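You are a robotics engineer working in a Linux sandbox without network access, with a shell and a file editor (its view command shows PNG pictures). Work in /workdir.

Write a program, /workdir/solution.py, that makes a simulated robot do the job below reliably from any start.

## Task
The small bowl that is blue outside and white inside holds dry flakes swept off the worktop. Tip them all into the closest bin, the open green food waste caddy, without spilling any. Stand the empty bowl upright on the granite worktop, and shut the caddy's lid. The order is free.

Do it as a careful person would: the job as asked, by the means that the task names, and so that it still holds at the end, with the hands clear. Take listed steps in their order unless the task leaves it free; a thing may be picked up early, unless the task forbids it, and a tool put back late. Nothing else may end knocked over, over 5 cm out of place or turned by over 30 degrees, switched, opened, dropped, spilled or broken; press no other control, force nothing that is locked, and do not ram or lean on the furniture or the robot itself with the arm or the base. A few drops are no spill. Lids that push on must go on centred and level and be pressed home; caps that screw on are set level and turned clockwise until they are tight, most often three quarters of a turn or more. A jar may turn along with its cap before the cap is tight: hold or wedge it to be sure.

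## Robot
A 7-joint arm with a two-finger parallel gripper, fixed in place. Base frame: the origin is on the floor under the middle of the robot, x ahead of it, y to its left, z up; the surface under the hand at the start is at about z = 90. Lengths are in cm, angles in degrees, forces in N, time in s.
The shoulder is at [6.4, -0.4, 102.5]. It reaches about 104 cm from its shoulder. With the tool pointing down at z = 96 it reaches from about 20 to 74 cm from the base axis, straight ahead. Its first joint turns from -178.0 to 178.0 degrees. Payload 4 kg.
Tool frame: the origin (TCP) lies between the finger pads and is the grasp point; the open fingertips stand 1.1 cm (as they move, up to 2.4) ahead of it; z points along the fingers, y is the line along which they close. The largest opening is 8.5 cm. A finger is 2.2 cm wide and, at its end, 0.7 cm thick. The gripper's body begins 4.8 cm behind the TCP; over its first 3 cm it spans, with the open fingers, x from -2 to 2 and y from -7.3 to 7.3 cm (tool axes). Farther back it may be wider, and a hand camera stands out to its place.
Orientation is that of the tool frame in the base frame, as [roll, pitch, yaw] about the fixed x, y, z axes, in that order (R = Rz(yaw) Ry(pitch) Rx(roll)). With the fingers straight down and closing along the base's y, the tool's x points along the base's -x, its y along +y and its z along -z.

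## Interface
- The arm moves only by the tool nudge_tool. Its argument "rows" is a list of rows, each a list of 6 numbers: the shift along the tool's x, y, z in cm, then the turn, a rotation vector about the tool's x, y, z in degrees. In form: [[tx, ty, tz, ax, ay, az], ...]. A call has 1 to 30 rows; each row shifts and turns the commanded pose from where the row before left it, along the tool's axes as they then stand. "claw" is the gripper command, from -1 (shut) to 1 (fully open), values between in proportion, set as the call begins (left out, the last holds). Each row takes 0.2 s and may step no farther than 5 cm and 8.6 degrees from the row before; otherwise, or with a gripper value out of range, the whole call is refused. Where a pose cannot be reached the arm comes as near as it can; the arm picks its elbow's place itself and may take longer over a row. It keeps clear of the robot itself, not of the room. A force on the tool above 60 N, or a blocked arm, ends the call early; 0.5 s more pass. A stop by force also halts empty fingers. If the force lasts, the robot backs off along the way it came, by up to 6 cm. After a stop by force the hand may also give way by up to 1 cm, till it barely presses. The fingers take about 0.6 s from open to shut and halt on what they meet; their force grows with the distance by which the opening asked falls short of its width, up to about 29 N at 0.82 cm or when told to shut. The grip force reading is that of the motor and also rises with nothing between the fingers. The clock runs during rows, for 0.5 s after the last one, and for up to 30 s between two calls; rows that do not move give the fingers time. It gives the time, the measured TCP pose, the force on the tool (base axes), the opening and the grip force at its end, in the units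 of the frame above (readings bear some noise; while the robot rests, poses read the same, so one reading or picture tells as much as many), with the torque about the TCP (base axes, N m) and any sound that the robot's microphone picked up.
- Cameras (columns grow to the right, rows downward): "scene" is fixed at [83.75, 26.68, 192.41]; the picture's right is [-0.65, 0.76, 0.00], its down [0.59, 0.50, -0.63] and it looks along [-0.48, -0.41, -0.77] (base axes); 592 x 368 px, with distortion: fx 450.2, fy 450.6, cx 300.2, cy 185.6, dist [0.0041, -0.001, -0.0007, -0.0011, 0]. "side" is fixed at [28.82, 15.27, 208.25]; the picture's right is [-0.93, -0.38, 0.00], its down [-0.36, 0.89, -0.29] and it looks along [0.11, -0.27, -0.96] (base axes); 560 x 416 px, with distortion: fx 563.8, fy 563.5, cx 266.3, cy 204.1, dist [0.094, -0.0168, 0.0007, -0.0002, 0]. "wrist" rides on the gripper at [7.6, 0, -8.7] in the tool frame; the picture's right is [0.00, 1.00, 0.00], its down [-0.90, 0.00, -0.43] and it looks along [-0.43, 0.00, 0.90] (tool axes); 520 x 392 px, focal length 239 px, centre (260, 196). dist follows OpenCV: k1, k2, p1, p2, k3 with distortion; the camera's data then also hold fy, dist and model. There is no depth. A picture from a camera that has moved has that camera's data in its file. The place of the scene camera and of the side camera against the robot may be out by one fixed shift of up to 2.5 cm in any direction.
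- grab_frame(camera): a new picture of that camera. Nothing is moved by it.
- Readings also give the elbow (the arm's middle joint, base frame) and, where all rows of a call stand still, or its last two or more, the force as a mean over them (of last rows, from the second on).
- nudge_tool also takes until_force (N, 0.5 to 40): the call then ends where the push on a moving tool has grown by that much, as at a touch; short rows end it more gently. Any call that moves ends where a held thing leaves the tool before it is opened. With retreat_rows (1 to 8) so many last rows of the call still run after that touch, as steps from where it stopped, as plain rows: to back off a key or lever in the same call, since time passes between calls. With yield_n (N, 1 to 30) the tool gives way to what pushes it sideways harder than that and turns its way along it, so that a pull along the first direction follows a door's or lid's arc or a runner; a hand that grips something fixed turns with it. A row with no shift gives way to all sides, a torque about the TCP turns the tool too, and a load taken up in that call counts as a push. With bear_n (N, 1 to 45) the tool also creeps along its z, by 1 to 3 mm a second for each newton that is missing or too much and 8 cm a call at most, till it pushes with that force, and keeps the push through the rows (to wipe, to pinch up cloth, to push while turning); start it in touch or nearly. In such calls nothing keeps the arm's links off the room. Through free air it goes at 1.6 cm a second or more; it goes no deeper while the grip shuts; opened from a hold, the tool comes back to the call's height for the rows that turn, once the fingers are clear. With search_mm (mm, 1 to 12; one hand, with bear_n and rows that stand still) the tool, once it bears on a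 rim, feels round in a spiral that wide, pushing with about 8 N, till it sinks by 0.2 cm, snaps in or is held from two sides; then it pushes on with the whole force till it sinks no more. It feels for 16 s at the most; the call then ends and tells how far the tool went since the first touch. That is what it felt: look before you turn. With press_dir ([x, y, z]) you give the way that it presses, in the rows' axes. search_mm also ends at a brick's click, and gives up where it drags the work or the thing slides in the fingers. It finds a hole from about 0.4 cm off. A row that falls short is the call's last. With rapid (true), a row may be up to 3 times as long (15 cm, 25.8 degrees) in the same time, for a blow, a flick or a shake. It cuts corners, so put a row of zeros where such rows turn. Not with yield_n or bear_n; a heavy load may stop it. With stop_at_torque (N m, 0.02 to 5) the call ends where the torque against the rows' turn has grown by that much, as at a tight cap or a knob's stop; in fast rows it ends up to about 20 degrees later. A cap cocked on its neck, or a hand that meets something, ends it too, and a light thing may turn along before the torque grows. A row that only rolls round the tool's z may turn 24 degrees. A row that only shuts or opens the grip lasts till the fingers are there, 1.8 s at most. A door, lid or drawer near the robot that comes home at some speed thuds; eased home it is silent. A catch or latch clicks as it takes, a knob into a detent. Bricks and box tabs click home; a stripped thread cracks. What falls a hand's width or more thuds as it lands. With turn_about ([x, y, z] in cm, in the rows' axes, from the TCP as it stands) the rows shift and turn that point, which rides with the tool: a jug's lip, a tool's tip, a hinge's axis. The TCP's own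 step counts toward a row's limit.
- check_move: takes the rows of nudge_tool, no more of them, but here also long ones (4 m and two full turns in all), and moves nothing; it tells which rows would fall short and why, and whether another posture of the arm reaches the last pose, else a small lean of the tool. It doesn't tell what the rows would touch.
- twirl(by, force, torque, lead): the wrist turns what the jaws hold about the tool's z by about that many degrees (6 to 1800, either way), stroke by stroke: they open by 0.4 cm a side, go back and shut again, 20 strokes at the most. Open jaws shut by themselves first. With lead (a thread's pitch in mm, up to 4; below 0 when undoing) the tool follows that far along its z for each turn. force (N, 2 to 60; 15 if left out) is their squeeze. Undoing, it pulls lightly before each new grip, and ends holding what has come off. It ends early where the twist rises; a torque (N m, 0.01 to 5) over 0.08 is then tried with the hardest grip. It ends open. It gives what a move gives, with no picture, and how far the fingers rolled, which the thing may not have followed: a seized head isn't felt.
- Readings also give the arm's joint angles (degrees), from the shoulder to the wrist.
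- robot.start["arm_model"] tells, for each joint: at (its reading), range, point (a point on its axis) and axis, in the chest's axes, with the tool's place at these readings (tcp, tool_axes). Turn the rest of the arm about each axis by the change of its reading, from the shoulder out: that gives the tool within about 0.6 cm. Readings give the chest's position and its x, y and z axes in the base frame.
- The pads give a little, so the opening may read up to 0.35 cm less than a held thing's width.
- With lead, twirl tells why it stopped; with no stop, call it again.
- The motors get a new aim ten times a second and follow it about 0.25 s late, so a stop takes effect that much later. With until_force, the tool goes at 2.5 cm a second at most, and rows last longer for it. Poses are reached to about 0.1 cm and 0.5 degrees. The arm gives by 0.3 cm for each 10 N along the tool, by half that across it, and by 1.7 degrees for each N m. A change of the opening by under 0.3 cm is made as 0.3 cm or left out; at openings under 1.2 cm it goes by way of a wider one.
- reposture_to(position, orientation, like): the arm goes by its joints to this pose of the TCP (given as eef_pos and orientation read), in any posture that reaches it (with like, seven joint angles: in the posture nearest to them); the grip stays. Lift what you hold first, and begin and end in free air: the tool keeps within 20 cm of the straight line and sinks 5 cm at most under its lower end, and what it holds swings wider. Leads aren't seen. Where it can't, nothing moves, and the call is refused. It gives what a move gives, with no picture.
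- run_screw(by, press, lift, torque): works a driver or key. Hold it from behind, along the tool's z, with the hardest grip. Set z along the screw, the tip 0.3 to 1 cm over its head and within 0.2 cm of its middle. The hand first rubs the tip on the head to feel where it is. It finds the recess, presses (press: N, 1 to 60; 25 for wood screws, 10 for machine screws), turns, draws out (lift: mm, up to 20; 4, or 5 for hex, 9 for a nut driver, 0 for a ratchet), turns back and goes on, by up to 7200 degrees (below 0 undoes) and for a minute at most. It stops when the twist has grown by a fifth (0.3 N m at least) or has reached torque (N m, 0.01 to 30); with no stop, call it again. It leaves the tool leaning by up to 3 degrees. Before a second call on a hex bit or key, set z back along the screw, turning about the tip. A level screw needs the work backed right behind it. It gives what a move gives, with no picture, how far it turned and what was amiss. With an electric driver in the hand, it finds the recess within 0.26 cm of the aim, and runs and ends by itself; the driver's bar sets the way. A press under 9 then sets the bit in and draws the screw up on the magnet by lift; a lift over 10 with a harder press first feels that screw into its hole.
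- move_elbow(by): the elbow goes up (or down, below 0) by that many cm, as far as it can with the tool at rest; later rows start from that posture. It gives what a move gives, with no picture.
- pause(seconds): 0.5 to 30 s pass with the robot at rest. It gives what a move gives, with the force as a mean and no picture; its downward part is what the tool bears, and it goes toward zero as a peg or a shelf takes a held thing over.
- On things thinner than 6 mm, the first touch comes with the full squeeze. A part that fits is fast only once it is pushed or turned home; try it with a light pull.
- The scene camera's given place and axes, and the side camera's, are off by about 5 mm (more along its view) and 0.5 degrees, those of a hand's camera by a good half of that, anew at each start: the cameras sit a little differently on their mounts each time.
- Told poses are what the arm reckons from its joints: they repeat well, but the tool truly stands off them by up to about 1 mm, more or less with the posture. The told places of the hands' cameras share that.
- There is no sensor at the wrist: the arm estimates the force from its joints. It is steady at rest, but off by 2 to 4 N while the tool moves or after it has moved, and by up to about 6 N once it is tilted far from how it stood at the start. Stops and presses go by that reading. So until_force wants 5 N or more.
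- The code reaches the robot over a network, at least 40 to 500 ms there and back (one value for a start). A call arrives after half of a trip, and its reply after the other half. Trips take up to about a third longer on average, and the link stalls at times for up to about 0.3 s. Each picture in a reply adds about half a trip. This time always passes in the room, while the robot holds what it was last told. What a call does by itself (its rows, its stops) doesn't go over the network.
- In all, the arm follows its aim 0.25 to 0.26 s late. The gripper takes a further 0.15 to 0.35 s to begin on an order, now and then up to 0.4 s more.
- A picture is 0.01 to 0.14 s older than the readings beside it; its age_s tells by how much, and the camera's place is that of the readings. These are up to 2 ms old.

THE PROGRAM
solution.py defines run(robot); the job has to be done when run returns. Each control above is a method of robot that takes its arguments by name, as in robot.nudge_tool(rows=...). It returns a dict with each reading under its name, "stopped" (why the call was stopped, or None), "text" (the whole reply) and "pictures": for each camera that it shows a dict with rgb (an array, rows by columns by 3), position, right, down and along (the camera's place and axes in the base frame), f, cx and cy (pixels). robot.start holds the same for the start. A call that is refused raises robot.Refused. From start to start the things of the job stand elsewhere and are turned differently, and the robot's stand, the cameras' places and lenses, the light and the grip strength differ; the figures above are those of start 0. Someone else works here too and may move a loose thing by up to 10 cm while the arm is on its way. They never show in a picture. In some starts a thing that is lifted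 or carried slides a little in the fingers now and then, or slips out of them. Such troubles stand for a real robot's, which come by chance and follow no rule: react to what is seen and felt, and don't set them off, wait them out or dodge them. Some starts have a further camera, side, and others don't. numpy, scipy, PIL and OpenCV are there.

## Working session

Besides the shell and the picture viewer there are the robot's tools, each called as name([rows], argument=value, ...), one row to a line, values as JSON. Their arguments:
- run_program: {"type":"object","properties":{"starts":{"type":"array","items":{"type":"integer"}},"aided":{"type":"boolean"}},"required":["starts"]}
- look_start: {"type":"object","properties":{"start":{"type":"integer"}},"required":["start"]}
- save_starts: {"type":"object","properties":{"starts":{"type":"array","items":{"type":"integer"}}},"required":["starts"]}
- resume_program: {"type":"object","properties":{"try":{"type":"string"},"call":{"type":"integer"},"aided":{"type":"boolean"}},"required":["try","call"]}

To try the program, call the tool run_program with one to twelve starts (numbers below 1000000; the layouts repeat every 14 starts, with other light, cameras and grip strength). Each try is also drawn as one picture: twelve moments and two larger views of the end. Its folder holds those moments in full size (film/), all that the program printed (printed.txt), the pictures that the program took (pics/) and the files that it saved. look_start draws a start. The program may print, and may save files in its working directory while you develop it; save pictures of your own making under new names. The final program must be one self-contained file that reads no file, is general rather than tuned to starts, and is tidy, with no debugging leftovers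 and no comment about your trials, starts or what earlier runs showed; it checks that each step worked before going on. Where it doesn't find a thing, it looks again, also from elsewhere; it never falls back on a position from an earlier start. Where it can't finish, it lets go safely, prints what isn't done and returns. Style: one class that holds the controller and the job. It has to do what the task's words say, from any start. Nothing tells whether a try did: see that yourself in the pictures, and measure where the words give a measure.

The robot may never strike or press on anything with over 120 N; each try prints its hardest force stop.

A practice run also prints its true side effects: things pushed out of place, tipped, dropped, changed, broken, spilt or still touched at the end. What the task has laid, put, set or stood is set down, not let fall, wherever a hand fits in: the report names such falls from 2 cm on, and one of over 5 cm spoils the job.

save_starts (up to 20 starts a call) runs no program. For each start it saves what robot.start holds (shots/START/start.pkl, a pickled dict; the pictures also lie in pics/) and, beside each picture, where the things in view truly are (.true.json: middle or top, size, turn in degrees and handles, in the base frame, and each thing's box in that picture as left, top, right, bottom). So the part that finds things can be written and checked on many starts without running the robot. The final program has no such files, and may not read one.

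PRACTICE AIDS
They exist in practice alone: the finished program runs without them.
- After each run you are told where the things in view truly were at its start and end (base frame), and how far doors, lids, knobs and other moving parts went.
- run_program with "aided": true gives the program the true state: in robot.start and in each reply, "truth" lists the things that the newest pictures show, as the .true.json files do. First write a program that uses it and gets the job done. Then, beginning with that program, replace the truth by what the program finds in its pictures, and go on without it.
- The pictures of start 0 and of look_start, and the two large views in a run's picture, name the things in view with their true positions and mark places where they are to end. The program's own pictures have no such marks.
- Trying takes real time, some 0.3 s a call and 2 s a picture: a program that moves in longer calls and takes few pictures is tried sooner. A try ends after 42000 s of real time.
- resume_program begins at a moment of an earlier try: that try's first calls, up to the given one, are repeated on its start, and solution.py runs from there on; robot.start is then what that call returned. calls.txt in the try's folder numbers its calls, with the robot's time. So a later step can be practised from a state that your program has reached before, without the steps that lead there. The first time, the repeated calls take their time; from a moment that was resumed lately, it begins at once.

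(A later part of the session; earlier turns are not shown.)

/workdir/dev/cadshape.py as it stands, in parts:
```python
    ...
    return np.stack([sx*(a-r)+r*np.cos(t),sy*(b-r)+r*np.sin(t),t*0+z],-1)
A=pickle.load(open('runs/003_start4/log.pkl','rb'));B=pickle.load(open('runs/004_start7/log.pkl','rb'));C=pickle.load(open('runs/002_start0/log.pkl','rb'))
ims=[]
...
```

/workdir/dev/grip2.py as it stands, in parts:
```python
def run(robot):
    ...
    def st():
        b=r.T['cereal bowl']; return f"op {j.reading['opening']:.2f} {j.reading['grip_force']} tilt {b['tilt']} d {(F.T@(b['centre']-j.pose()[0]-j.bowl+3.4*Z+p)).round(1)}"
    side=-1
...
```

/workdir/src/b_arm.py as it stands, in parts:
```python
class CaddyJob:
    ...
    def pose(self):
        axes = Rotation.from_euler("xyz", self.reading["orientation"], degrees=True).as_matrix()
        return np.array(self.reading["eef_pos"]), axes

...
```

```bash
cd /workdir && cut -c1-230 runs/009_start1/printed.txt
```

```text
truth [ 70.2 -18.2  20. ] [ 67.  -45.4  96.8]
  repos 3.0 [52.34, 2.05, 121.05] F [0.7, 2.4, -1.1] op 8.51 0.1 [ -4  16 -19  59  15  97 120] | bowl [67.0, -45.4, 93.4] 0 lid 108.0  
  repos 5.8 [51.91, -3.84, 131.48] F [1.9, 1.0, -2.0] op 8.51 0.1 [  8  11   2  48  17 100  81] | bowl [67.0, -45.4, 93.4] 0 lid 108.0  
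  repos 8.6 [47.58, -9.99, 142.14] F [2.0, -0.4, 0.7] op 8.51 0.1 [ 17   7  20  38  19 104  41] | bowl [67.0, -45.4, 93.4] 0 lid 108.0  
travel True
truth [ 70.2 -18.2  20. ] [ 67.  -45.4  96.8]
pick 5.827836865207005 side=-1.0 heading=55 slant=35 swivel=18 lip=1.3 twist=5.9 veer=2.5 hover=12 gap=5.4 aim_x=0.1 aim_y=0.4 round=69 lift_x=-0.1 lift_y=-1.2 out_x=-0.5 out_y=-0.5 out_z=0.5 in_x=-0.6 in_y=0.2 in_z=0.7 sway=-17 [
  repos 20.1 [54.94, -14.52, 143.64] F [1.3, 1.3, 0.6] op 8.51 0.0 [ 2 10 12 37 15 91 21] | bowl [67.0, -45.4, 93.4] 0 lid 108.0  
  repos 22.9 [53.3, -44.58, 130.34] F [1.6, 0.6, 0.5] op 8.51 0.0 [-44  25  -8  40  12  77   0] | bowl [67.0, -45.4, 93.4] 0 lid 108.0  
  repos 24.8 [60.66, -50.23, 114.76] F [0.4, -0.5, 0.1] op 8.51 0.0 [-54  36 -19  51   6  56 -20] | bowl [67.0, -45.4, 93.4] 0 lid 108.0  
travel True
truth [ 70.2 -18.2  20. ] [ 67.  -45.4  96.8]
  nudge 26.6 [60.66, -50.22, 114.84] F [0.2, -2.0, 0.8] op 3.95 0.1 [-54  36 -19  51   6  56 -20] | bowl [67.0, -45.4, 93.4] 0 lid 108.0  ['mean force: [0.35, -1.65, 0.59]']
  nudge 28.6 [59.05, -50.16, 101.42] F [0.9, 0.1, -0.4] op 3.95 0.2 [-58  38 -20  74   7  32 -19] | bowl [67.0, -45.4, 93.4] 0 lid 108.0  
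truth [ 70.2 -18.2  20. ] [ 67.  -45.4  96.8]
  nudge 30.7 [60.77, -49.08, 95.85] F [-0.6, 0.9, -1.2] op 3.95 0.0 [-54  41 -17  78   8  24 -21] | bowl [67.0, -45.4, 93.4] 0 lid 108.0  
truth [ 70.2 -18.2  20. ] [ 67.  -45.4  96.8]
  nudge 32.0 [60.78, -49.06, 95.86] F [-0.7, 1.2, -1.1] op 1.33 41.2 [-54  41 -17  78   8  24 -21] | bowl [67.0, -45.4, 93.4] 0 lid 108.0  ['mean force: [-0.71, 1.09, -1.02]']
  nudge 33.9 [60.66, -49.38, 100.5] F [2.7, -0.8, -4.8] op 1.33 40.9 [-55  38 -18  74   7  31 -20] | bowl [66.9, -45.7, 98.1] 0 lid 108.0  
  nudge 36.2 [60.67, -50.2, 114.83] F [0.6, -1.5, -6.0] op 1.33 41.3 [-54  36 -18  51   4  56 -19] | bowl [66.9, -46.6, 112.4] 1 lid 108.0  
pred [[-47.0, 26.0, -28.0, 36.0, 3.0, 83.0, -14.0], [21.0, 54.0, 13.0, 52.0, 94.0, 95.0, -4.0]]
  nudge 39.9 [50.75, -41.27, 135.02] F [1.7, -3.2, -3.9] op 1.33 40.8 [-50  23 -15  33   7  86 -28] | bowl [57.4, -38.5, 132.6] 1 lid 108.0  
  nudge 42.9 [60.97, -30.43, 132.06] F [2.1, -0.4, -3.4] op 1.33 40.9 [-46  25 -25  37   2  82 -13] | bowl [65.6, -24.9, 129.7] 1 lid 108.0  
{'name': 'food waste caddy', 'centre': [70.2, -18.2, 99.4], 'size': [21.6, 19.0, 18.8], 'yaw': 110.0, 'tilt': 0, 'foot_top_z': [90.0, 108.8]}
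  nudge 49.3 [67.3, -21.78, 128.68] F [-0.1, -0.8, -5.0] op 1.25 41.3 [ 7 36  2 47 65 87 -9] | bowl [67.9, -22.5, 121.1] 74 lid 108.0  
  nudge 53.4 [71.02, -14.89, 128.35] F [2.8, -2.1, -5.9] op 1.25 40.8 [18 48 10 48 84 93 -6] | bowl [69.9, -19.0, 122.0] 105 lid 108.0  
  nudge 56.3 [72.71, -11.59, 126.76] F [3.1, 0.5, -2.0] op 1.25 40.8 [22 54 15 52 92 94 -5] | bowl [70.9, -17.1, 121.9] 121 lid 108.0  
  nudge 62.9 [60.9, -30.44, 132.04] F [0.7, -0.9, -3.0] op 1.25 41.2 [-46  26 -25  35   2  84 -13] | bowl [65.7, -24.9, 130.1] 4 lid 108.0  
  nudge 67.7 [60.79, -50.09, 114.8] F [0.5, -0.3, -3.0] op 1.25 41.0 [-54  36 -19  51   6  56 -20] | bowl [67.2, -46.6, 112.9] 5 lid 108.0  
  nudge 70.0 [60.71, -49.32, 100.6] F [0.8, -0.3, -2.0] op 1.25 40.9 [-55  38 -17  74   6  31 -20] | bowl [67.2, -45.8, 98.7] 5 lid 108.0  
  nudge 72.0 [60.7, -49.06, 95.87] F [1.2, -0.5, -1.2] op 1.25 40.7 [-55  41 -17  78   6  24 -19] | bowl [67.1, -45.5, 94.0] 5 lid 108.0  
  nudge 74.9 [60.75, -49.09, 95.58] F [1.0, -2.3, -3.6] op 1.25 40.8 [-55  41 -17  79   6  23 -19] | bowl [67.2, -45.5, 93.7] 5 lid 108.0 stopped in row 11: the force on the tool changed by as much as was asked; the commanded pose
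  nudge 76.2 [60.74, -49.1, 95.57] F [1.9, -0.1, -1.4] op 3.95 0.0 [-55  41 -17  79   6  23 -19] | bowl [67.4, -45.3, 93.4] 0 lid 108.0  ['mean force: [1.04, -1.05, -1.71]']
  nudge 79.0 [60.76, -50.18, 114.79] F [0.8, -0.6, -2.0] op 3.95 0.0 [-53  36 -16  51   4  56 -19] | bowl [67.4, -45.3, 93.4] 0 lid 108.0  
truth [ 70.2 -18.2  20. ] [ 67.4 -45.3  96.8]
  nudge 80.7 [60.74, -50.19, 114.76] F [0.8, -0.5, -1.8] op 0.0 32.9 [-53  36 -16  52   4  56 -19] | bowl [67.4, -45.3, 93.4] 0 lid 108.0  ['mean force: [0.78, -0.51, -1.9]']
push 0.6069852416098379 along=18 across=0.1 toward=34 lean=42 roll=-153 swivel=13 [-71.  22. -27.  62. -31.  90.  50.]
  repos 83.5 [55.92, -47.1, 115.9] F [1.8, -0.6, -0.4] op 0.0 33.1 [-59  32 -20  54   0  64   4] | bowl [67.4, -45.3, 93.4] 0 lid 108.0  
  repos 85.4 [47.87, -39.31, 121.91] F [0.0, -3.1, -1.3] op 0.0 33.1 [-66  21 -21  57 -11  78  26] | bowl [67.4, -45.3, 93.4] 0 lid 108.0  
  repos 87.5 [49.44, -25.83, 122.95] F [-0.2, -3.0, 1.8] op 0.0 32.6 [-71  22 -28  62 -31  90  50] | bowl [67.4, -45.3, 93.4] 0 lid 108.0  
travel True
  nudge 92.7 [66.2, -19.7, 126.4] F [0.7, -1.0, 0.9] op 0.0 33.5 [-43  37 -24  30 -21  92  28] | bowl [67.4, -45.3, 93.4] 0 lid 2.6  
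  pause 94.8 [66.18, -19.72, 126.41] F [0.7, -0.9, 0.7] op 0.0 32.8 [-43  37 -24  30 -21  92  28] | bowl [67.4, -45.3, 93.4] 0 lid 2.6  ['mean force: [0.67, -0.86, 0.69]']
press 0.3885689641873089 along=14 across=0.2 toward=11 lean=25 roll=177 swivel=15 [-25.  42. -18.  28.   1.  89.  28.] [ 73.86217704 -16.57134924 112.48749533]
  repos 97.6 [72.07, -17.21, 117.58] F [0.0, 0.2, 1.7] op 0.0 33.0 [-25  42 -17  28   1  89  29] | bowl [67.4, -45.3, 93.4] 0 lid 2.6  
travel True
  nudge 99.9 [73.86, -16.57, 113.39] F [0.4, -0.5, 0.1] op 0.0 32.5 [-24  42 -17  35   1  82  28] | bowl [67.4, -45.3, 93.4] 0 lid 2.5  
  nudge 101.2 [73.85, -16.58, 113.28] F [2.0, -1.2, 2.8] op 0.0 30.7 [-24  42 -17  36   1  81  28] | bowl [67.4, -45.3, 93.4] 0 lid 2.1  
  nudge 102.4 [73.84, -16.57, 113.2] F [1.6, -2.0, 6.0] op 0.0 31.0 [-25  42 -17  36   1  80  28] | bowl [67.4, -45.3, 93.4] 0 lid 1.8  
  nudge 103.7 [73.87, -16.56, 112.99] F [1.7, -1.9, 7.3] op 0.0 30.8 [-25  42 -17  37   0  80  29] | bowl [67.4, -45.3, 93.4] 0 lid 1.0  
  nudge 104.9 [73.89, -16.54, 112.77] F [1.0, -1.4, 8.2] op 0.0 30.6 [-25  42 -17  38   0  79  29] | bowl [67.4, -45.3, 93.4] 0 lid -0.0  ['heard: click']
  nudge 106.8 [73.71, -16.53, 119.82] F [0.5, -0.4, -0.4] op 0.0 32.7 [-20  51 -15   2   1 104  27] | bowl [67.4, -45.3, 93.4] 0 lid -0.0  ['out of reach, approached as far as the arm can: row 4 (row 4: joint 4 at its end (1 is at
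                                                                                                                                                                                                                                      
```

View /workdir/runs/009_start1/film.png

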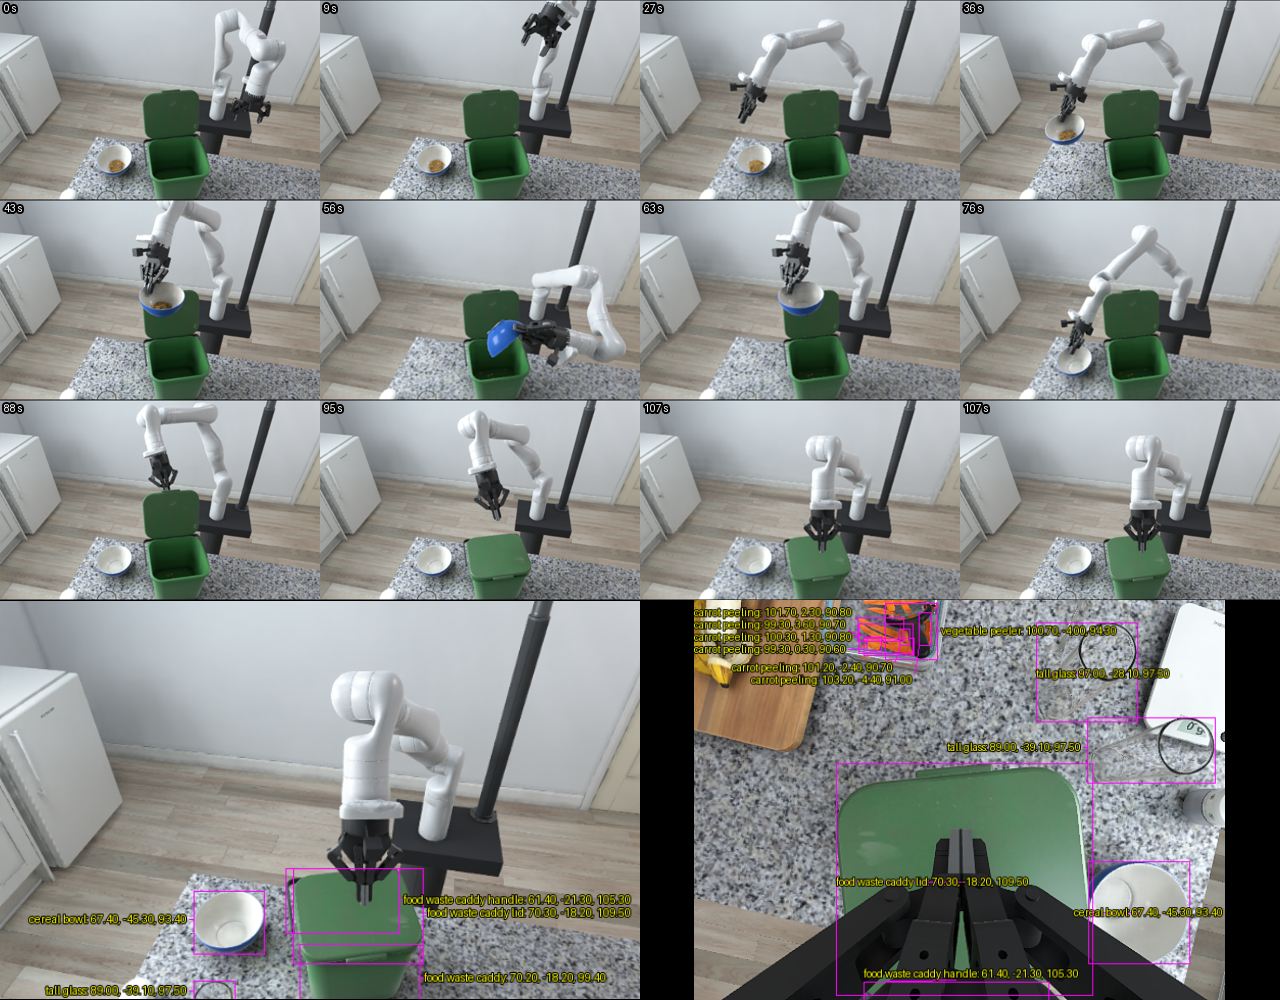

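run_program(starts=[2,3,4,5,6,7], aided=true)

```text
start 2: the program ran to its end; ended at 110 s after 62 calls; force stops 0; side effects: none; picture: runs/010_start2/film.png
truly, at the start (base frame, cm): cereal bowl middle [61.6, -40.3, 93.4], turned 110.0 degrees; food waste caddy middle [59.5, -9.2, 99.4], turned 81.0 degrees; island worktop top [107.0, 23.0, 90.0], turned -90.0 degrees; food waste caddy lid middle [46.6, -7.2, 117.9], turned to 108.0 degrees (shut 0.0, open 108.0); food waste caddy handle middle [50.3, -7.7, 105.3], turned to -94.0 degrees (shut -94.0, open 94.0)
truly, at the end (base frame, cm): cereal bowl middle [61.6, -40.2, 93.4], turned 111.0 degrees; food waste caddy middle [59.5, -9.2, 99.4], turned 81.0 degrees; island worktop top [107.0, 23.0, 90.0], turned -90.0 degrees; food waste caddy lid middle [59.6, -9.2, 109.5], turned to -0.0 degrees (shut 0.0, open 108.0); food waste caddy handle middle [50.3, -7.7, 105.3], turned to -94.0 degrees (shut -94.0, open 94.0); tall glass middle [89.2, -24.0, 97.5], turned -90.0 degrees; tall glass middle [81.2, -35.0, 97.5], turned -90.0 degrees
truly, parts that move: food waste caddy lid turns from 0 (shut) to 108 (open) degrees: 108 at the start, -0 to 108 on the way, -0 at the end; food waste caddy handle turns from -94 (shut) to 94 (open) degrees: -94 at the start, -94 to -94 on the way, -94 at the end; dial turns from 0 (shut) to 355 (open) degrees: 0 at the start, 0 to 0 on the way, 0 at the end; top island storage unit drawer slides from 0 (shut) to 475 (open) mm: 0 at the start, 0 to 0 on the way, 0 at the end; kitchen scale tare button slides from 0 (shut) to 2 (open) mm: -0 at the start, -0 to -0 on the way, -0 at the end; second island storage unit drawer slides from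 0 (shut) to 475 (open) mm: 0 at the start, 0 to 0 on the way, 0 at the end

start 3: the program ran to its end; ended at 127 s after 64 calls; force stops 0; side effects: none; picture: runs/010_start3/film.png
truly, at the start (base frame, cm): cereal bowl middle [53.9, -48.4, 93.4], turned -102.0 degrees; food waste caddy middle [62.6, -5.7, 99.4], turned -166.0 degrees; island worktop top [97.0, 28.0, 90.0], turned -90.0 degrees; food waste caddy lid middle [65.8, -18.3, 117.9], turned to 108.0 degrees (shut 0.0, open 108.0); food waste caddy handle middle [64.9, -14.8, 105.3], turned to -94.0 degrees (shut -94.0, open 94.0); tall glass middle [72.5, -30.0, 97.5], turned -90.0 degrees; tall glass middle [80.5, -19.0, 97.5], turned -90.0 degrees; top island storage unit drawer middle [65.2, -27.0, 78.0], slid to 0.0 (shut 0.0, open 47.5)
truly, at the end (base frame, cm): cereal bowl middle [54.1, -48.4, 93.4], turned -102.0 degrees; food waste caddy middle [62.6, -5.7, 99.4], turned -166.0 degrees; island worktop top [97.0, 28.0, 90.0], turned -90.0 degrees; food waste caddy lid middle [62.6, -5.6, 109.5], turned to -0.0 degrees (shut 0.0, open 108.0); food waste caddy handle middle [64.9, -14.8, 105.3], turned to -94.0 degrees (shut -94.0, open 94.0); tall glass middle [80.5, -19.0, 97.5], turned -90.0 degrees; vegetable peeler middle [90.7, 1.0, 94.3], turned -150.0 degrees; tall glass middle [72.5, -30.0, 97.5], turned -90.0 degrees; carrot peeling middle [88.1, 4.3, 90.7], turned -88.0 degrees; carrot top middle [87.4, 9.5, 90.9], turned -91.0 degrees; carrot peeling middle [89.3, 5.3, 90.6], turned -91.0 degrees; carrot peeling middle [89.3, 8.6, 90.7], turned -104.0 degrees; carrot peeling middle [90.3, 6.3, 90.8], turned -101.0 degrees; carrot peeling middle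 [91.2, 2.6, 90.7], turned -117.0 degrees; carrot peeling middle [91.7, 7.3, 90.8], turned -98.0 degrees; carrot peeling middle [93.2, 0.6, 91.0], turned -156.0 degrees
truly, parts that move: food waste caddy lid turns from 0 (shut) to 108 (open) degrees: 108 at the start, -0 to 108 on the way, -0 at the end; food waste caddy handle turns from -94 (shut) to 94 (open) degrees: -94 at the start, -94 to -94 on the way, -94 at the end; top island storage unit drawer slides from 0 (shut) to 475 (open) mm: 0 at the start, 0 to 0 on the way, 0 at the end; dial turns from 0 (shut) to 355 (open) degrees: 0 at the start, 0 to 0 on the way, 0 at the end; kitchen scale tare button slides from 0 (shut) to 2 (open) mm: -0 at the start, -0 to -0 on the way, -0 at the end

start 4: the program ran to its end; ended at 122 s after 63 calls; force stops 0; side effects: none; picture: runs/010_start4/film.png
truly, at the start (base frame, cm): cereal bowl middle [66.9, -33.7, 93.4], turned -36.0 degrees; food waste caddy middle [63.0, 12.9, 99.4], turned -11.0 degrees; island worktop top [107.0, 23.0, 90.0], turned -90.0 degrees; food waste caddy lid middle [65.5, 25.7, 117.9], turned to 108.0 degrees (shut 0.0, open 108.0); food waste caddy handle middle [64.8, 22.1, 105.3], turned to -94.0 degrees (shut -94.0, open 94.0)
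truly, at the end (base frame, cm): cereal bowl middle [67.5, -33.8, 93.4], turned -32.0 degrees; food waste caddy middle [63.0, 12.9, 99.4], turned -11.0 degrees; island worktop top [107.0, 23.0, 90.0], turned -90.0 degrees; food waste caddy lid middle [63.0, 12.8, 109.5], turned to -0.0 degrees (shut 0.0, open 108.0); food waste caddy handle middle [64.8, 22.1, 105.3], turned to -94.0 degrees (shut -94.0, open 94.0)
truly, parts that move: food waste caddy lid turns from 0 (shut) to 108 (open) degrees: 108 at the start, -0 to 108 on the way, -0 at the end; food waste caddy handle turns from -94 (shut) to 94 (open) degrees: -94 at the start, -94 to -94 on the way, -94 at the end; top island storage unit drawer slides from 0 (shut) to 475 (open) mm: 0 at the start, 0 to 0 on the way, 0 at the end; dial turns from 0 (shut) to 355 (open) degrees: 0 at the start, 0 to 0 on the way, 0 at the end; second island storage unit drawer slides from 0 (shut) to 475 (open) mm: 0 at the start, 0 to 0 on the way, 0 at the end

start 5: the program ran to its end; ended at 126 s after 61 calls; force stops 0; side effects: none; picture: runs/010_start5/film.png
truly, at the start (base frame, cm): cereal bowl middle [64.1, -26.2, 93.4], turned 12.0 degrees; food waste caddy middle [64.7, -1.7, 99.4], turned 69.0 degrees; island worktop top [102.0, 28.0, 90.0], turned -90.0 degrees; food waste caddy lid middle [52.6, 3.0, 117.9], turned to 108.0 degrees (shut 0.0, open 108.0); food waste caddy handle middle [56.0, 1.7, 105.3], turned to -94.0 degrees (shut -94.0, open 94.0)
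truly, at the end (base frame, cm): cereal bowl middle [64.7, -27.4, 93.4], turned 11.0 degrees; food waste caddy middle [64.7, -1.7, 99.4], turned 69.0 degrees; island worktop top [102.0, 28.0, 90.0], turned -90.0 degrees; food waste caddy lid middle [64.8, -1.7, 109.5], turned to -0.0 degrees (shut 0.0, open 108.0); food waste caddy handle middle [56.0, 1.7, 105.3], turned to -94.0 degrees (shut -94.0, open 94.0); tall glass middle [88.2, -19.0, 97.5], turned -90.0 degrees; vegetable peeler middle [95.7, 1.0, 94.3], turned -150.0 degrees; tall glass middle [80.2, -30.0, 97.5], turned -90.0 degrees; carrot peeling middle [93.1, 4.3, 90.7], turned -88.0 degrees; carrot top middle [92.4, 9.5, 90.9], turned -91.0 degrees; carrot peeling middle [94.3, 5.3, 90.6], turned -91.0 degrees; carrot peeling middle [94.3, 8.6, 90.7], turned -104.0 degrees; carrot peeling middle [96.2, 2.6, 90.7], turned -117.0 degrees; carrot peeling middle [95.3, 6.3, 90.8], turned -101.0 degrees; carrot peeling middle [98.2, 0.6, 91.0], turned -156.0 degrees; carrot peeling middle [96.7, 7.3, 90.8], turned -98.0 degrees
truly, parts that move: food waste caddy lid turns from 0 (shut) to 108 (open) degrees: 108 at the start, -0 to 108 on the way, -0 at the end; food waste caddy handle turns from -94 (shut) to 94 (open) degrees: -94 at the start, -94 to -94 on the way, -94 at the end; dial turns from 0 (shut) to 355 (open) degrees: 0 at the start, 0 to 0 on the way, 0 at the end; top island storage unit drawer slides from 0 (shut) to 475 (open) mm: 0 at the start, 0 to 0 on the way, 0 at the end; kitchen scale tare button slides from 0 (shut) to 2 (open) mm: -0 at the start, -0 to -0 on the way, -0 at the end

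start 6: the program ran to its end; ended at 150 s after 65 calls; force stops 0; side effects: none; picture: runs/010_start6/film.png
truly, at the start (base frame, cm): cereal bowl middle [70.7, -50.5, 93.4], turned 158.0 degrees; food waste caddy middle [56.8, 10.6, 99.4], turned -156.0 degrees; island worktop top [102.0, 23.0, 90.0], turned -90.0 degrees; food waste caddy lid middle [62.1, -1.3, 117.9], turned to 108.0 degrees (shut 0.0, open 108.0); food waste caddy handle middle [60.6, 2.0, 105.3], turned to -94.0 degrees (shut -94.0, open 94.0)
truly, at the end (base frame, cm): cereal bowl middle [70.9, -50.5, 93.4], turned 158.0 degrees; food waste caddy middle [56.8, 10.6, 99.4], turned -156.0 degrees; island worktop top [102.0, 23.0, 90.0], turned -90.0 degrees; food waste caddy lid middle [56.8, 10.7, 109.5], turned to -0.0 degrees (shut 0.0, open 108.0); food waste caddy handle middle [60.6, 2.0, 105.3], turned to -94.0 degrees (shut -94.0, open 94.0); banana peel middle [88.2, 28.4, 93.6], turned -90.0 degrees
truly, parts that move: food waste caddy lid turns from 0 (shut) to 108 (open) degrees: 108 at the start, 0 to 108 on the way, -0 at the end; food waste caddy handle turns from -94 (shut) to 94 (open) degrees: -94 at the start, -94 to -94 on the way, -94 at the end; dial turns from 0 (shut) to 355 (open) degrees: 0 at the start, 0 to 0 on the way, 0 at the end; top island storage unit drawer slides from 0 (shut) to 475 (open) mm: 0 at the start, 0 to 0 on the way, 0 at the end; kitchen scale tare button slides from 0 (shut) to 2 (open) mm: -0 at the start, -0 to -0 on the way, -0 at the end; second island storage unit drawer slides from 0 (shut) to 475 (open) mm: 0 at the start, 0 to 0 on the way, 0 at the end

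start 7: the program ran to its end; ended at 108 s after 65 calls; force stops 0; side effects: none; picture: runs/010_start7/film.png
truly, at the start (base frame, cm): cereal bowl middle [64.4, -39.0, 93.4], turned 4.0 degrees; food waste caddy middle [65.0, -10.1, 99.4], turned 3.0 degrees; island worktop top [102.0, 18.0, 90.0], turned -90.0 degrees; food waste caddy lid middle [64.2, 2.9, 117.9], turned to 108.0 degrees (shut 0.0, open 108.0); food waste caddy handle middle [64.5, -0.8, 105.3], turned to -94.0 degrees (shut -94.0, open 94.0); tall glass middle [85.4, -29.0, 97.5], turned -90.0 degrees; tall glass middle [77.4, -40.0, 97.5], turned -90.0 degrees
truly, at the end (base frame, cm): cereal bowl middle [64.6, -38.9, 93.4], turned 4.0 degrees; food waste caddy middle [65.0, -10.1, 99.4], turned 3.0 degrees; island worktop top [102.0, 18.0, 90.0], turned -90.0 degrees; food waste caddy lid middle [65.0, -10.2, 109.5], turned to -0.0 degrees (shut 0.0, open 108.0); food waste caddy handle middle [64.5, -0.8, 105.3], turned to -94.0 degrees (shut -94.0, open 94.0); tall glass middle [85.4, -29.0, 97.5], turned -90.0 degrees; tall glass middle [77.4, -40.0, 97.5], turned -90.0 degrees; vegetable peeler middle [95.7, -9.0, 94.3], turned -150.0 degrees; carrot peeling middle [93.1, -5.7, 90.7], turned -88.0 degrees; carrot top middle [92.4, -0.5, 90.9], turned -91.0 degrees; carrot peeling middle [94.3, -4.7, 90.6], turned -91.0 degrees; carrot peeling middle [94.3, -1.4, 90.7], turned -104.0 degrees; carrot peeling middle [95.3, -3.7, 90.8], turned -101.0 degrees
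truly, parts that move: food waste caddy lid turns from 0 (shut) to 108 (open) degrees: 108 at the start, -0 to 108 on the way, -0 at the end; food waste caddy handle turns from -94 (shut) to 94 (open) degrees: -94 at the start, -94 to -94 on the way, -94 at the end; dial turns from 0 (shut) to 355 (open) degrees: 0 at the start, 0 to 0 on the way, 0 at the end; top island storage unit drawer slides from 0 (shut) to 475 (open) mm: 0 at the start, 0 to 0 on the way, 0 at the end; kitchen scale tare button slides from 0 (shut) to 2 (open) mm: -0 at the start, -0 to -0 on the way, -0 at the end
```

```bash
cd /workdir && cat > dev/summ.py <<'E'
import pickle,sys,numpy as np,re
exec(open('src/a_head.py').read())
for d in sys.argv[1:]:
    L=pickle.load(open(d+'/log.pkl','rb')); print('==',d)
    txt=open(d+'/printed.txt').read().split('\n')
    for l in txt:
        if l.startswith(('pick','REFUSED','travel False')): print(l[:130])
        if 'heard' in l or 'out of reach' in l: print('   ',re.sub(r'\[[ \d-]+\] \|','',l)[:170])
    out=[]
    for e in L:
        if e['cam']!='wrist' or e['tag'] not in('shut','high','hover','t109','t125','level','low'): continue
        b=[t for t in e['truth'] if t['name']=='cereal bowl']
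        if not b: out.append(e['tag']+' none'); continue
        r=e['reading']; A=Rotation.from_euler('xyz',r['orientation'],degrees=True).as_matrix()
        rel=(np.array(b[0]['centre'])-r['eef_pos'])@A
        out.append(f"{e['tag']} {rel.round(1).tolist()} t{b[0]['tilt']} o{r['opening']}")
    print('   ',' | '.join(out), 'gf',r['grip_force'])
E
python3 dev/summ.py runs/009_start1 runs/010_start*
```

```text
== runs/009_start1
pick 5.827836865207005 side=-1.0 heading=55 slant=35 swivel=18 lip=1.3 twist=5.9 veer=2.5 hover=12 gap=5.4 aim_x=0.1 aim_y=0.4 rou
      nudge 104.9 [73.89, -16.54, 112.77] F [1.0, -1.4, 8.2] op 0.0 30.6  bowl [67.4, -45.3, 93.4] 0 lid -0.0  ['heard: click']
      nudge 106.8 [73.71, -16.53, 119.82] F [0.5, -0.4, -0.4] op 0.0 32.7  bowl [67.4, -45.3, 93.4] 0 lid -0.0  ['out of reach, approached as far as the arm can: row 4 (row 4
    shut [-2.1, -6.2, 3.9] t0 o1.33 | high [-2.0, -6.2, 3.9] t1 o1.33 | hover [-2.0, -6.2, 3.9] t1 o1.33 | t109 [-1.7, -6.4, 3.6] t105 o1.25 | t125 [-1.6, -6.4, 3.7] t120 o1.25 | level [-1.7, -6.5, 3.6] t5 o1.25 | low [-1.7, -6.4, 3.7] t5 o1.25 gf 40.9
== runs/010_start2
pick 2.711879132697902 side=-1.0 heading=74 slant=11 swivel=-5.1 lip=3.9 twist=0.7 veer=-5.0 hover=1.1 gap=3.1 aim_x=0.0 aim_y=0.2
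      nudge 107.5 [63.51, -9.7, 112.81] F [-2.1, -1.5, 9.9] op 0.0 16.2  bowl [61.6, -40.2, 93.4] 0 lid -0.0  ['heard: click']
    shut [-0.8, -6.1, 4.3] t1 o1.23 | high [-0.7, -6.0, 4.4] t0 o1.23 | hover [-0.8, -6.1, 4.3] t1 o1.23 | t109 [-0.7, -6.1, 4.2] t109 o1.23 | t125 [-0.7, -6.0, 4.2] t124 o1.23 | level [-0.7, -6.1, 4.2] t0 o1.23 | low [-0.8, -6.0, 4.2] t1 o1.23 gf 25.6
== runs/010_start3
pick 4.174870528018538 side=-1.0 heading=23 slant=10 swivel=-6.7 lip=20 twist=36 veer=5.6 hover=4.2 gap=4.1 aim_x=-0.1 aim_y=1.3 r
      nudge 124.6 [60.93, -1.46, 112.67] F [2.0, 2.5, 13.7] op 0.0 36.6  bowl [54.1, -48.4, 93.4] 0 lid -0.0  ['heard: click']
    shut [-0.7, -6.1, 4.3] t1 o1.16 | high [-0.6, -6.2, 4.3] t2 o1.16 | hover [-0.7, -6.2, 4.2] t1 o1.16 | t109 [-0.6, -6.2, 4.2] t108 o1.16 | t125 [-0.6, -6.2, 4.3] t123 o1.16 | level [-0.7, -6.3, 4.2] t2 o1.16 | low [-0.6, -6.2, 4.2] t2 o1.16 gf 44.9
== runs/010_start4
pick 3.986503402295083 side=1.0 heading=50 slant=-3.8 swivel=-1.6 lip=27 twist=59 veer=-0.9 hover=2.7 gap=3.2 aim_x=-0.1 aim_y=-0.
      nudge 118.8 [61.62, 8.61, 112.82] F [1.0, 2.4, 7.7] op 0.0 26.4  bowl [67.5, -33.8, 93.4] 0 lid 0.5  ['heard: click']
    shut [0.3, 6.0, 4.3] t0 o1.15 | high [0.5, 6.0, 5.0] t1 o1.08 | hover [0.5, 6.0, 5.0] t1 o1.08 | t109 [0.5, 6.0, 4.9] t109 o1.08 | t125 [0.5, 6.0, 4.9] t125 o1.08 | level [0.4, 5.8, 6.1] t1 o0.36 | low [0.4, 5.7, 6.9] t1 o0.36 gf 28.9
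== runs/010_start5
pick 4.041058191957339 side=-1.0 heading=87 slant=28 swivel=-7.0 lip=-17 twist=8.7 veer=5.2 hover=4.0 gap=3.3 aim_x=0.3 aim_y=-0.4
      nudge 123.0 [68.31, -3.44, 112.63] F [1.4, 0.4, 9.6] op 0.0 24.6  bowl [64.7, -27.4, 93.4] 0 lid -0.0  ['heard: click']
    shut [-1.7, -6.2, 4.1] t0 o1.27 | high [-2.0, -5.9, 4.5] t5 o1.27 | hover [-1.9, -5.7, 4.6] t7 o1.27 | t109 [-1.1, -6.2, 4.2] t106 o1.23 | t125 [-0.9, -6.3, 4.4] t120 o1.16 | level [-1.0, -6.1, 4.8] t11 o1.16 | low [-1.2, -6.1, 4.8] t11 o1.16 gf 29.5
== runs/010_start6
pick 5.686356352580389 side=-1.0 heading=65 slant=26 swivel=16 lip=-7.6 twist=26 veer=-0.5 hover=6.0 gap=3.5 aim_x=-0.8 aim_y=0.7 
      nudge 146.8 [54.53, 14.58, 112.58] F [2.1, 1.3, 3.8] op 0.0 29.5  bowl [70.9, -50.5, 93.4] 0 lid 0.0  ['heard: click']
    shut [-1.6, -6.2, 4.1] t1 o1.27 | high [-1.6, -6.2, 4.0] t1 o1.27 | hover [-1.6, -6.2, 4.0] t1 o1.27 | t109 [-1.4, -6.3, 3.8] t105 o1.25 | t125 [-1.3, -6.3, 3.8] t121 o1.25 | level [-1.3, -6.4, 3.9] t4 o1.25 | low [-1.3, -6.4, 3.9] t4 o1.25 gf 43.6
== runs/010_start7
pick 4.50776624899002 side=-1.0 heading=88 slant=31 swivel=36 lip=12 twist=60 veer=10 hover=1.8 gap=3.3 aim_x=-0.2 aim_y=0.0 round
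      nudge 105.7 [64.81, -14.36, 112.53] F [-0.3, -0.9, 10.8] op 0.0 30.0  bowl [64.6, -38.9, 93.4] 0 lid 0.3  ['heard: click']
    shut [-1.7, -6.2, 3.8] t3 o1.15 | high [-1.8, -6.2, 3.8] t3 o1.15 | hover [-1.8, -6.4, 3.8] t4 o1.15 | t109 [-1.7, -6.3, 3.7] t105 o1.15 | t125 [-1.7, -6.4, 3.7] t121 o1.15 | level [-1.7, -6.3, 3.7] t4 o1.15 | low [-1.7, -6.4, 3.7] t4 o1.15 gf 38.6
```

run_program(starts=[8,9,10,11,12,13,14], aided=true)

```text
start 8: the program ran to its end; ended at 104 s after 61 calls; force stops 0; side effects: none; picture: runs/011_start8/film.png
truly, at the start (base frame, cm): cereal bowl middle [66.5, -49.9, 93.4], turned -107.0 degrees; food waste caddy middle [63.7, -16.2, 99.4], turned 78.0 degrees; island worktop top [102.0, 23.0, 90.0], turned -90.0 degrees; food waste caddy lid middle [51.0, -13.5, 117.9], turned to 108.0 degrees (shut 0.0, open 108.0); food waste caddy handle middle [54.6, -14.2, 105.3], turned to -94.0 degrees (shut -94.0, open 94.0)
truly, at the end (base frame, cm): cereal bowl middle [66.7, -49.9, 93.4], turned -107.0 degrees; food waste caddy middle [63.7, -16.2, 99.4], turned 78.0 degrees; island worktop top [102.0, 23.0, 90.0], turned -90.0 degrees; food waste caddy lid middle [63.8, -16.2, 109.5], turned to -0.0 degrees (shut 0.0, open 108.0); food waste caddy handle middle [54.6, -14.2, 105.3], turned to -94.0 degrees (shut -94.0, open 94.0); tall glass middle [92.0, -27.8, 97.5], turned -90.0 degrees; tall glass middle [84.0, -38.8, 97.5], turned -90.0 degrees; vegetable peeler middle [95.7, -4.0, 94.3], turned -150.0 degrees
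truly, parts that move: food waste caddy lid turns from 0 (shut) to 108 (open) degrees: 108 at the start, -0 to 108 on the way, -0 at the end; food waste caddy handle turns from -94 (shut) to 94 (open) degrees: -94 at the start, -94 to -94 on the way, -94 at the end; dial turns from 0 (shut) to 355 (open) degrees: 0 at the start, 0 to 0 on the way, 0 at the end; kitchen scale tare button slides from 0 (shut) to 2 (open) mm: -0 at the start, -0 to -0 on the way, -0 at the end; top island storage unit drawer slides from 0 (shut) to 475 (open) mm: 0 at the start, 0 to 0 on the way, 0 at the end; peeler swivel turns from -30 (shut) to 30 (open) degrees: 18.7 at the start, 18.7 to 18.7 on the way, 18.7 at the end

start 9: the program ran to its end; ended at 127 s after 64 calls; force stops 0; side effects: none; picture: runs/011_start9/film.png
truly, at the start (base frame, cm): cereal bowl middle [63.5, -49.9, 93.4], turned 61.0 degrees; food waste caddy middle [56.5, -22.6, 99.4], turned -21.0 degrees; island worktop top [102.0, 18.0, 90.0], turned -90.0 degrees; food waste caddy lid middle [61.3, -10.5, 117.9], turned to 108.0 degrees (shut 0.0, open 108.0); food waste caddy handle middle [59.9, -13.9, 105.3], turned to -94.0 degrees (shut -94.0, open 94.0)
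truly, at the end (base frame, cm): cereal bowl middle [64.3, -49.9, 93.4], turned 59.0 degrees; food waste caddy middle [56.5, -22.6, 99.4], turned -21.0 degrees; island worktop top [102.0, 18.0, 90.0], turned -90.0 degrees; food waste caddy lid middle [56.5, -22.7, 109.5], turned to -0.0 degrees (shut 0.0, open 108.0); food waste caddy handle middle [59.9, -13.9, 105.3], turned to -94.0 degrees (shut -94.0, open 94.0); tall glass middle [84.0, -45.5, 97.5], turned -90.0 degrees
truly, parts that move: food waste caddy lid turns from 0 (shut) to 108 (open) degrees: 108 at the start, -0 to 108 on the way, -0 at the end; food waste caddy handle turns from -94 (shut) to 94 (open) degrees: -94 at the start, -94 to -94 on the way, -94 at the end; top island storage unit drawer slides from 0 (shut) to 475 (open) mm: 0 at the start, 0 to 0 on the way, 0 at the end; dial turns from 0 (shut) to 355 (open) degrees: 0 at the start, 0 to 0 on the way, 0 at the end; kitchen scale tare button slides from 0 (shut) to 2 (open) mm: -0 at the start, -0 to -0 on the way, -0 at the end; second island storage unit drawer slides from 0 (shut) to 475 (open) mm: 0 at the start, 0 to 0 on the way, 0 at the end

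start 10: the program ran to its end; ended at 108 s after 64 calls; force stops 0; side effects: none; picture: runs/011_start10/film.png
truly, at the start (base frame, cm): cereal bowl middle [63.4, -22.1, 93.4], turned -86.0 degrees; food waste caddy middle [56.5, 5.4, 99.4], turned 17.0 degrees; island worktop top [102.0, 23.0, 90.0], turned -90.0 degrees; food waste caddy lid middle [52.8, 17.9, 117.9], turned to 108.0 degrees (shut 0.0, open 108.0); food waste caddy handle middle [53.8, 14.4, 105.3], turned to -94.0 degrees (shut -94.0, open 94.0)
truly, at the end (base frame, cm): cereal bowl middle [63.6, -22.1, 93.4], turned -85.0 degrees; food waste caddy middle [56.5, 5.4, 99.4], turned 17.0 degrees; island worktop top [102.0, 23.0, 90.0], turned -90.0 degrees; food waste caddy lid middle [56.5, 5.3, 109.5], turned to -0.0 degrees (shut 0.0, open 108.0); food waste caddy handle middle [53.8, 14.4, 105.3], turned to -94.0 degrees (shut -94.0, open 94.0)
truly, parts that move: food waste caddy lid turns from 0 (shut) to 108 (open) degrees: 108 at the start, -0 to 108 on the way, -0 at the end; food waste caddy handle turns from -94 (shut) to 94 (open) degrees: -94 at the start, -94 to -94 on the way, -94 at the end; top island storage unit drawer slides from 0 (shut) to 475 (open) mm: 0 at the start, 0 to 0 on the way, 0 at the end; second island storage unit drawer slides from 0 (shut) to 475 (open) mm: 0 at the start, 0 to 0 on the way, 0 at the end

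start 11: the program ran to its end; ended at 110 s after 62 calls; force stops 0; side effects: none; picture: runs/011_start11/film.png
truly, at the start (base frame, cm): cereal bowl middle [54.6, -46.0, 93.4], turned 0.0 degrees; food waste caddy middle [63.8, -7.8, 99.4], turned 101.0 degrees; island worktop top [97.0, 23.0, 90.0], turned -90.0 degrees; food waste caddy lid middle [51.0, -10.4, 117.9], turned to 108.0 degrees (shut 0.0, open 108.0); food waste caddy handle middle [54.6, -9.6, 105.3], turned to -94.0 degrees (shut -94.0, open 94.0); banana peel middle [83.2, 28.4, 93.6], turned -90.0 degrees; foot end of the peeled banana middle [83.8, 24.2, 94.2], turned 104.0 degrees
truly, at the end (base frame, cm): cereal bowl middle [55.3, -46.1, 93.4], turned -4.0 degrees; food waste caddy middle [63.6, -4.0, 99.4], turned 104.0 degrees; island worktop top [97.0, 23.0, 90.0], turned -90.0 degrees; food waste caddy lid middle [63.7, -3.9, 109.5], turned to -0.0 degrees (shut 0.0, open 108.0); food waste caddy handle middle [54.5, -6.2, 105.3], turned to -94.0 degrees (shut -94.0, open 94.0); vegetable peeler middle [90.7, -4.0, 94.3], turned -150.0 degrees; carrot peeling middle [88.1, -0.7, 90.7], turned -88.0 degrees; carrot top middle [87.4, 4.5, 90.9], turned -91.0 degrees; carrot peeling middle [89.3, 0.3, 90.6], turned -91.0 degrees; carrot peeling middle [89.3, 3.6, 90.7], turned -104.0 degrees; carrot peeling middle [90.3, 1.3, 90.8], turned -101.0 degrees; carrot peeling middle [91.2, -2.4, 90.7], turned -117.0 degrees; carrot peeling middle [91.7, 2.3, 90.8], turned -98.0 degrees; carrot peeling middle [93.2, -4.4, 91.0], turned -156.0 degrees; glass dish middle [95.6, 0.8, 93.4], turned -85.0 degrees; carrot peeling middle [94.4, 1.7, 90.6], turned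 -96.0 degrees
truly, parts that move: food waste caddy lid turns from 0 (shut) to 108 (open) degrees: 108 at the start, -0 to 108 on the way, -0 at the end; food waste caddy handle turns from -94 (shut) to 94 (open) degrees: -94 at the start, -94 to -94 on the way, -94 at the end; dial turns from 0 (shut) to 355 (open) degrees: 0 at the start, 0 to 0 on the way, 0 at the end; top island storage unit drawer slides from 0 (shut) to 475 (open) mm: 0 at the start, 0 to 0 on the way, 0 at the end

start 12: the program ran to its end; ended at 111 s after 62 calls; force stops 0; side effects: none; picture: runs/011_start12/film.png
truly, at the start (base frame, cm): cereal bowl middle [54.9, -27.8, 93.4], turned 90.0 degrees; food waste caddy middle [52.4, 8.8, 99.4], turned 106.0 degrees; island worktop top [97.0, 28.0, 90.0], turned -90.0 degrees; food waste caddy lid middle [39.9, 5.2, 117.9], turned to 108.0 degrees (shut 0.0, open 108.0); food waste caddy handle middle [43.4, 6.2, 105.3], turned to -94.0 degrees (shut -94.0, open 94.0); tall glass middle [79.0, -26.8, 97.5], turned -90.0 degrees; top island storage unit drawer middle [65.2, -27.0, 78.0], slid to 0.0 (shut 0.0, open 47.5); dial middle [76.0, -44.8, 94.8], turned to 0.0 degrees (shut 0.0, open 355.0); kitchen timer middle [76.0, -44.8, 91.7], turned -80.0 degrees
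truly, at the end (base frame, cm): cereal bowl middle [55.7, -28.9, 93.4], turned 80.0 degrees; food waste caddy middle [52.4, 8.8, 99.4], turned 106.0 degrees; island worktop top [97.0, 28.0, 90.0], turned -90.0 degrees; food waste caddy lid middle [52.5, 8.8, 109.5], turned to -0.0 degrees (shut 0.0, open 108.0); food waste caddy handle middle [43.4, 6.2, 105.3], turned to -94.0 degrees (shut -94.0, open 94.0); foot end of the peeled banana middle [83.8, 29.2, 94.2], turned 104.0 degrees; carrot top middle [87.4, 9.5, 90.9], turned -91.0 degrees; banana peel middle [83.2, 33.4, 93.6], turned -90.0 degrees; vegetable peeler middle [90.7, 1.0, 94.3], turned -150.0 degrees; carrot peeling middle [88.1, 4.3, 90.7], turned -88.0 degrees
truly, parts that move: food waste caddy lid turns from 0 (shut) to 108 (open) degrees: 108 at the start, -0 to 108 on the way, -0 at the end; food waste caddy handle turns from -94 (shut) to 94 (open) degrees: -94 at the start, -94 to -94 on the way, -94 at the end; top island storage unit drawer slides from 0 (shut) to 475 (open) mm: 0 at the start, 0 to 0 on the way, 0 at the end; dial turns from 0 (shut) to 355 (open) degrees: 0 at the start, 0 to 0 on the way, 0 at the end; kitchen scale tare button slides from 0 (shut) to 2 (open) mm: -0 at the start, -0 to -0 on the way, -0 at the end

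start 13: the program ran to its end; ended at 125 s after 61 calls; force stops 0; side effects: none; picture: runs/011_start13/film.png
truly, at the start (base frame, cm): cereal bowl middle [58.8, -49.2, 93.4], turned 39.0 degrees; food waste caddy middle [57.0, -12.6, 99.4], turned -154.0 degrees; island worktop top [102.0, 18.0, 90.0], turned -90.0 degrees; food waste caddy lid middle [62.8, -24.3, 117.9], turned to 108.0 degrees (shut 0.0, open 108.0); food waste caddy handle middle [61.1, -21.0, 105.3], turned to -94.0 degrees (shut -94.0, open 94.0); banana peel middle [88.2, 23.4, 93.6], turned -90.0 degrees
truly, at the end (base frame, cm): cereal bowl middle [58.8, -49.0, 93.4], turned 41.0 degrees; food waste caddy middle [57.0, -12.6, 99.4], turned -154.0 degrees; island worktop top [102.0, 18.0, 90.0], turned -90.0 degrees; food waste caddy lid middle [56.9, -12.5, 109.5], turned to -0.0 degrees (shut 0.0, open 108.0); food waste caddy handle middle [61.1, -21.0, 105.3], turned to -94.0 degrees (shut -94.0, open 94.0)
truly, parts that move: food waste caddy lid turns from 0 (shut) to 108 (open) degrees: 108 at the start, -0 to 108 on the way, -0 at the end; food waste caddy handle turns from -94 (shut) to 94 (open) degrees: -94 at the start, -94 to -94 on the way, -94 at the end; dial turns from 0 (shut) to 355 (open) degrees: 0 at the start, 0 to 0 on the way, 0 at the end; top island storage unit drawer slides from 0 (shut) to 475 (open) mm: 0 at the start, 0 to 0 on the way, 0 at the end; kitchen scale tare button slides from 0 (shut) to 2 (open) mm: -0 at the start, -0 to -0 on the way, -0 at the end; second island storage unit drawer slides from 0 (shut) to 475 (open) mm: 0 at the start, 0 to 0 on the way, 0 at the end

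start 14: the program ran to its end; ended at 128 s after 64 calls; force stops 0; side effects: none; picture: runs/011_start14/film.png
truly, at the start (base frame, cm): cereal bowl middle [60.4, -28.8, 93.4], turned -7.0 degrees; food waste caddy middle [50.2, 4.3, 99.4], turned 103.0 degrees; island worktop top [97.0, 23.0, 90.0], turned -90.0 degrees; food waste caddy lid middle [37.5, 1.3, 117.9], turned to 108.0 degrees (shut 0.0, open 108.0); food waste caddy handle middle [41.1, 2.1, 105.3], turned to -94.0 degrees (shut -94.0, open 94.0); carrot top middle [87.4, 4.5, 90.9], turned -91.0 degrees; carrot peeling middle [88.1, -0.7, 90.7], turned -88.0 degrees; vegetable peeler middle [90.7, -4.0, 94.3], turned -150.0 degrees; tall glass middle [79.0, -30.7, 97.5], turned -90.0 degrees; tall glass middle [87.0, -19.7, 97.5], turned -90.0 degrees
truly, at the end (base frame, cm): cereal bowl middle [60.6, -28.8, 93.4], turned -7.0 degrees; food waste caddy middle [50.2, 4.3, 99.4], turned 103.0 degrees; island worktop top [97.0, 23.0, 90.0], turned -90.0 degrees; food waste caddy lid middle [50.3, 4.3, 109.5], turned to -0.0 degrees (shut 0.0, open 108.0); food waste caddy handle middle [41.1, 2.1, 105.3], turned to -94.0 degrees (shut -94.0, open 94.0)
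truly, parts that move: food waste caddy lid turns from 0 (shut) to 108 (open) degrees: 108 at the start, -0 to 108 on the way, -0 at the end; food waste caddy handle turns from -94 (shut) to 94 (open) degrees: -94 at the start, -94 to -94 on the way, -94 at the end; dial turns from 0 (shut) to 355 (open) degrees: 0 at the start, 0 to 0 on the way, 0 at the end; top island storage unit drawer slides from 0 (shut) to 475 (open) mm: 0 at the start, 0 to 0 on the way, 0 at the end; second island storage unit drawer slides from 0 (shut) to 475 (open) mm: 0 at the start, 0 to 0 on the way, 0 at the end; kitchen scale tare button slides from 0 (shut) to 2 (open) mm: -0 at the start, -0 to -0 on the way, -0 at the end
```

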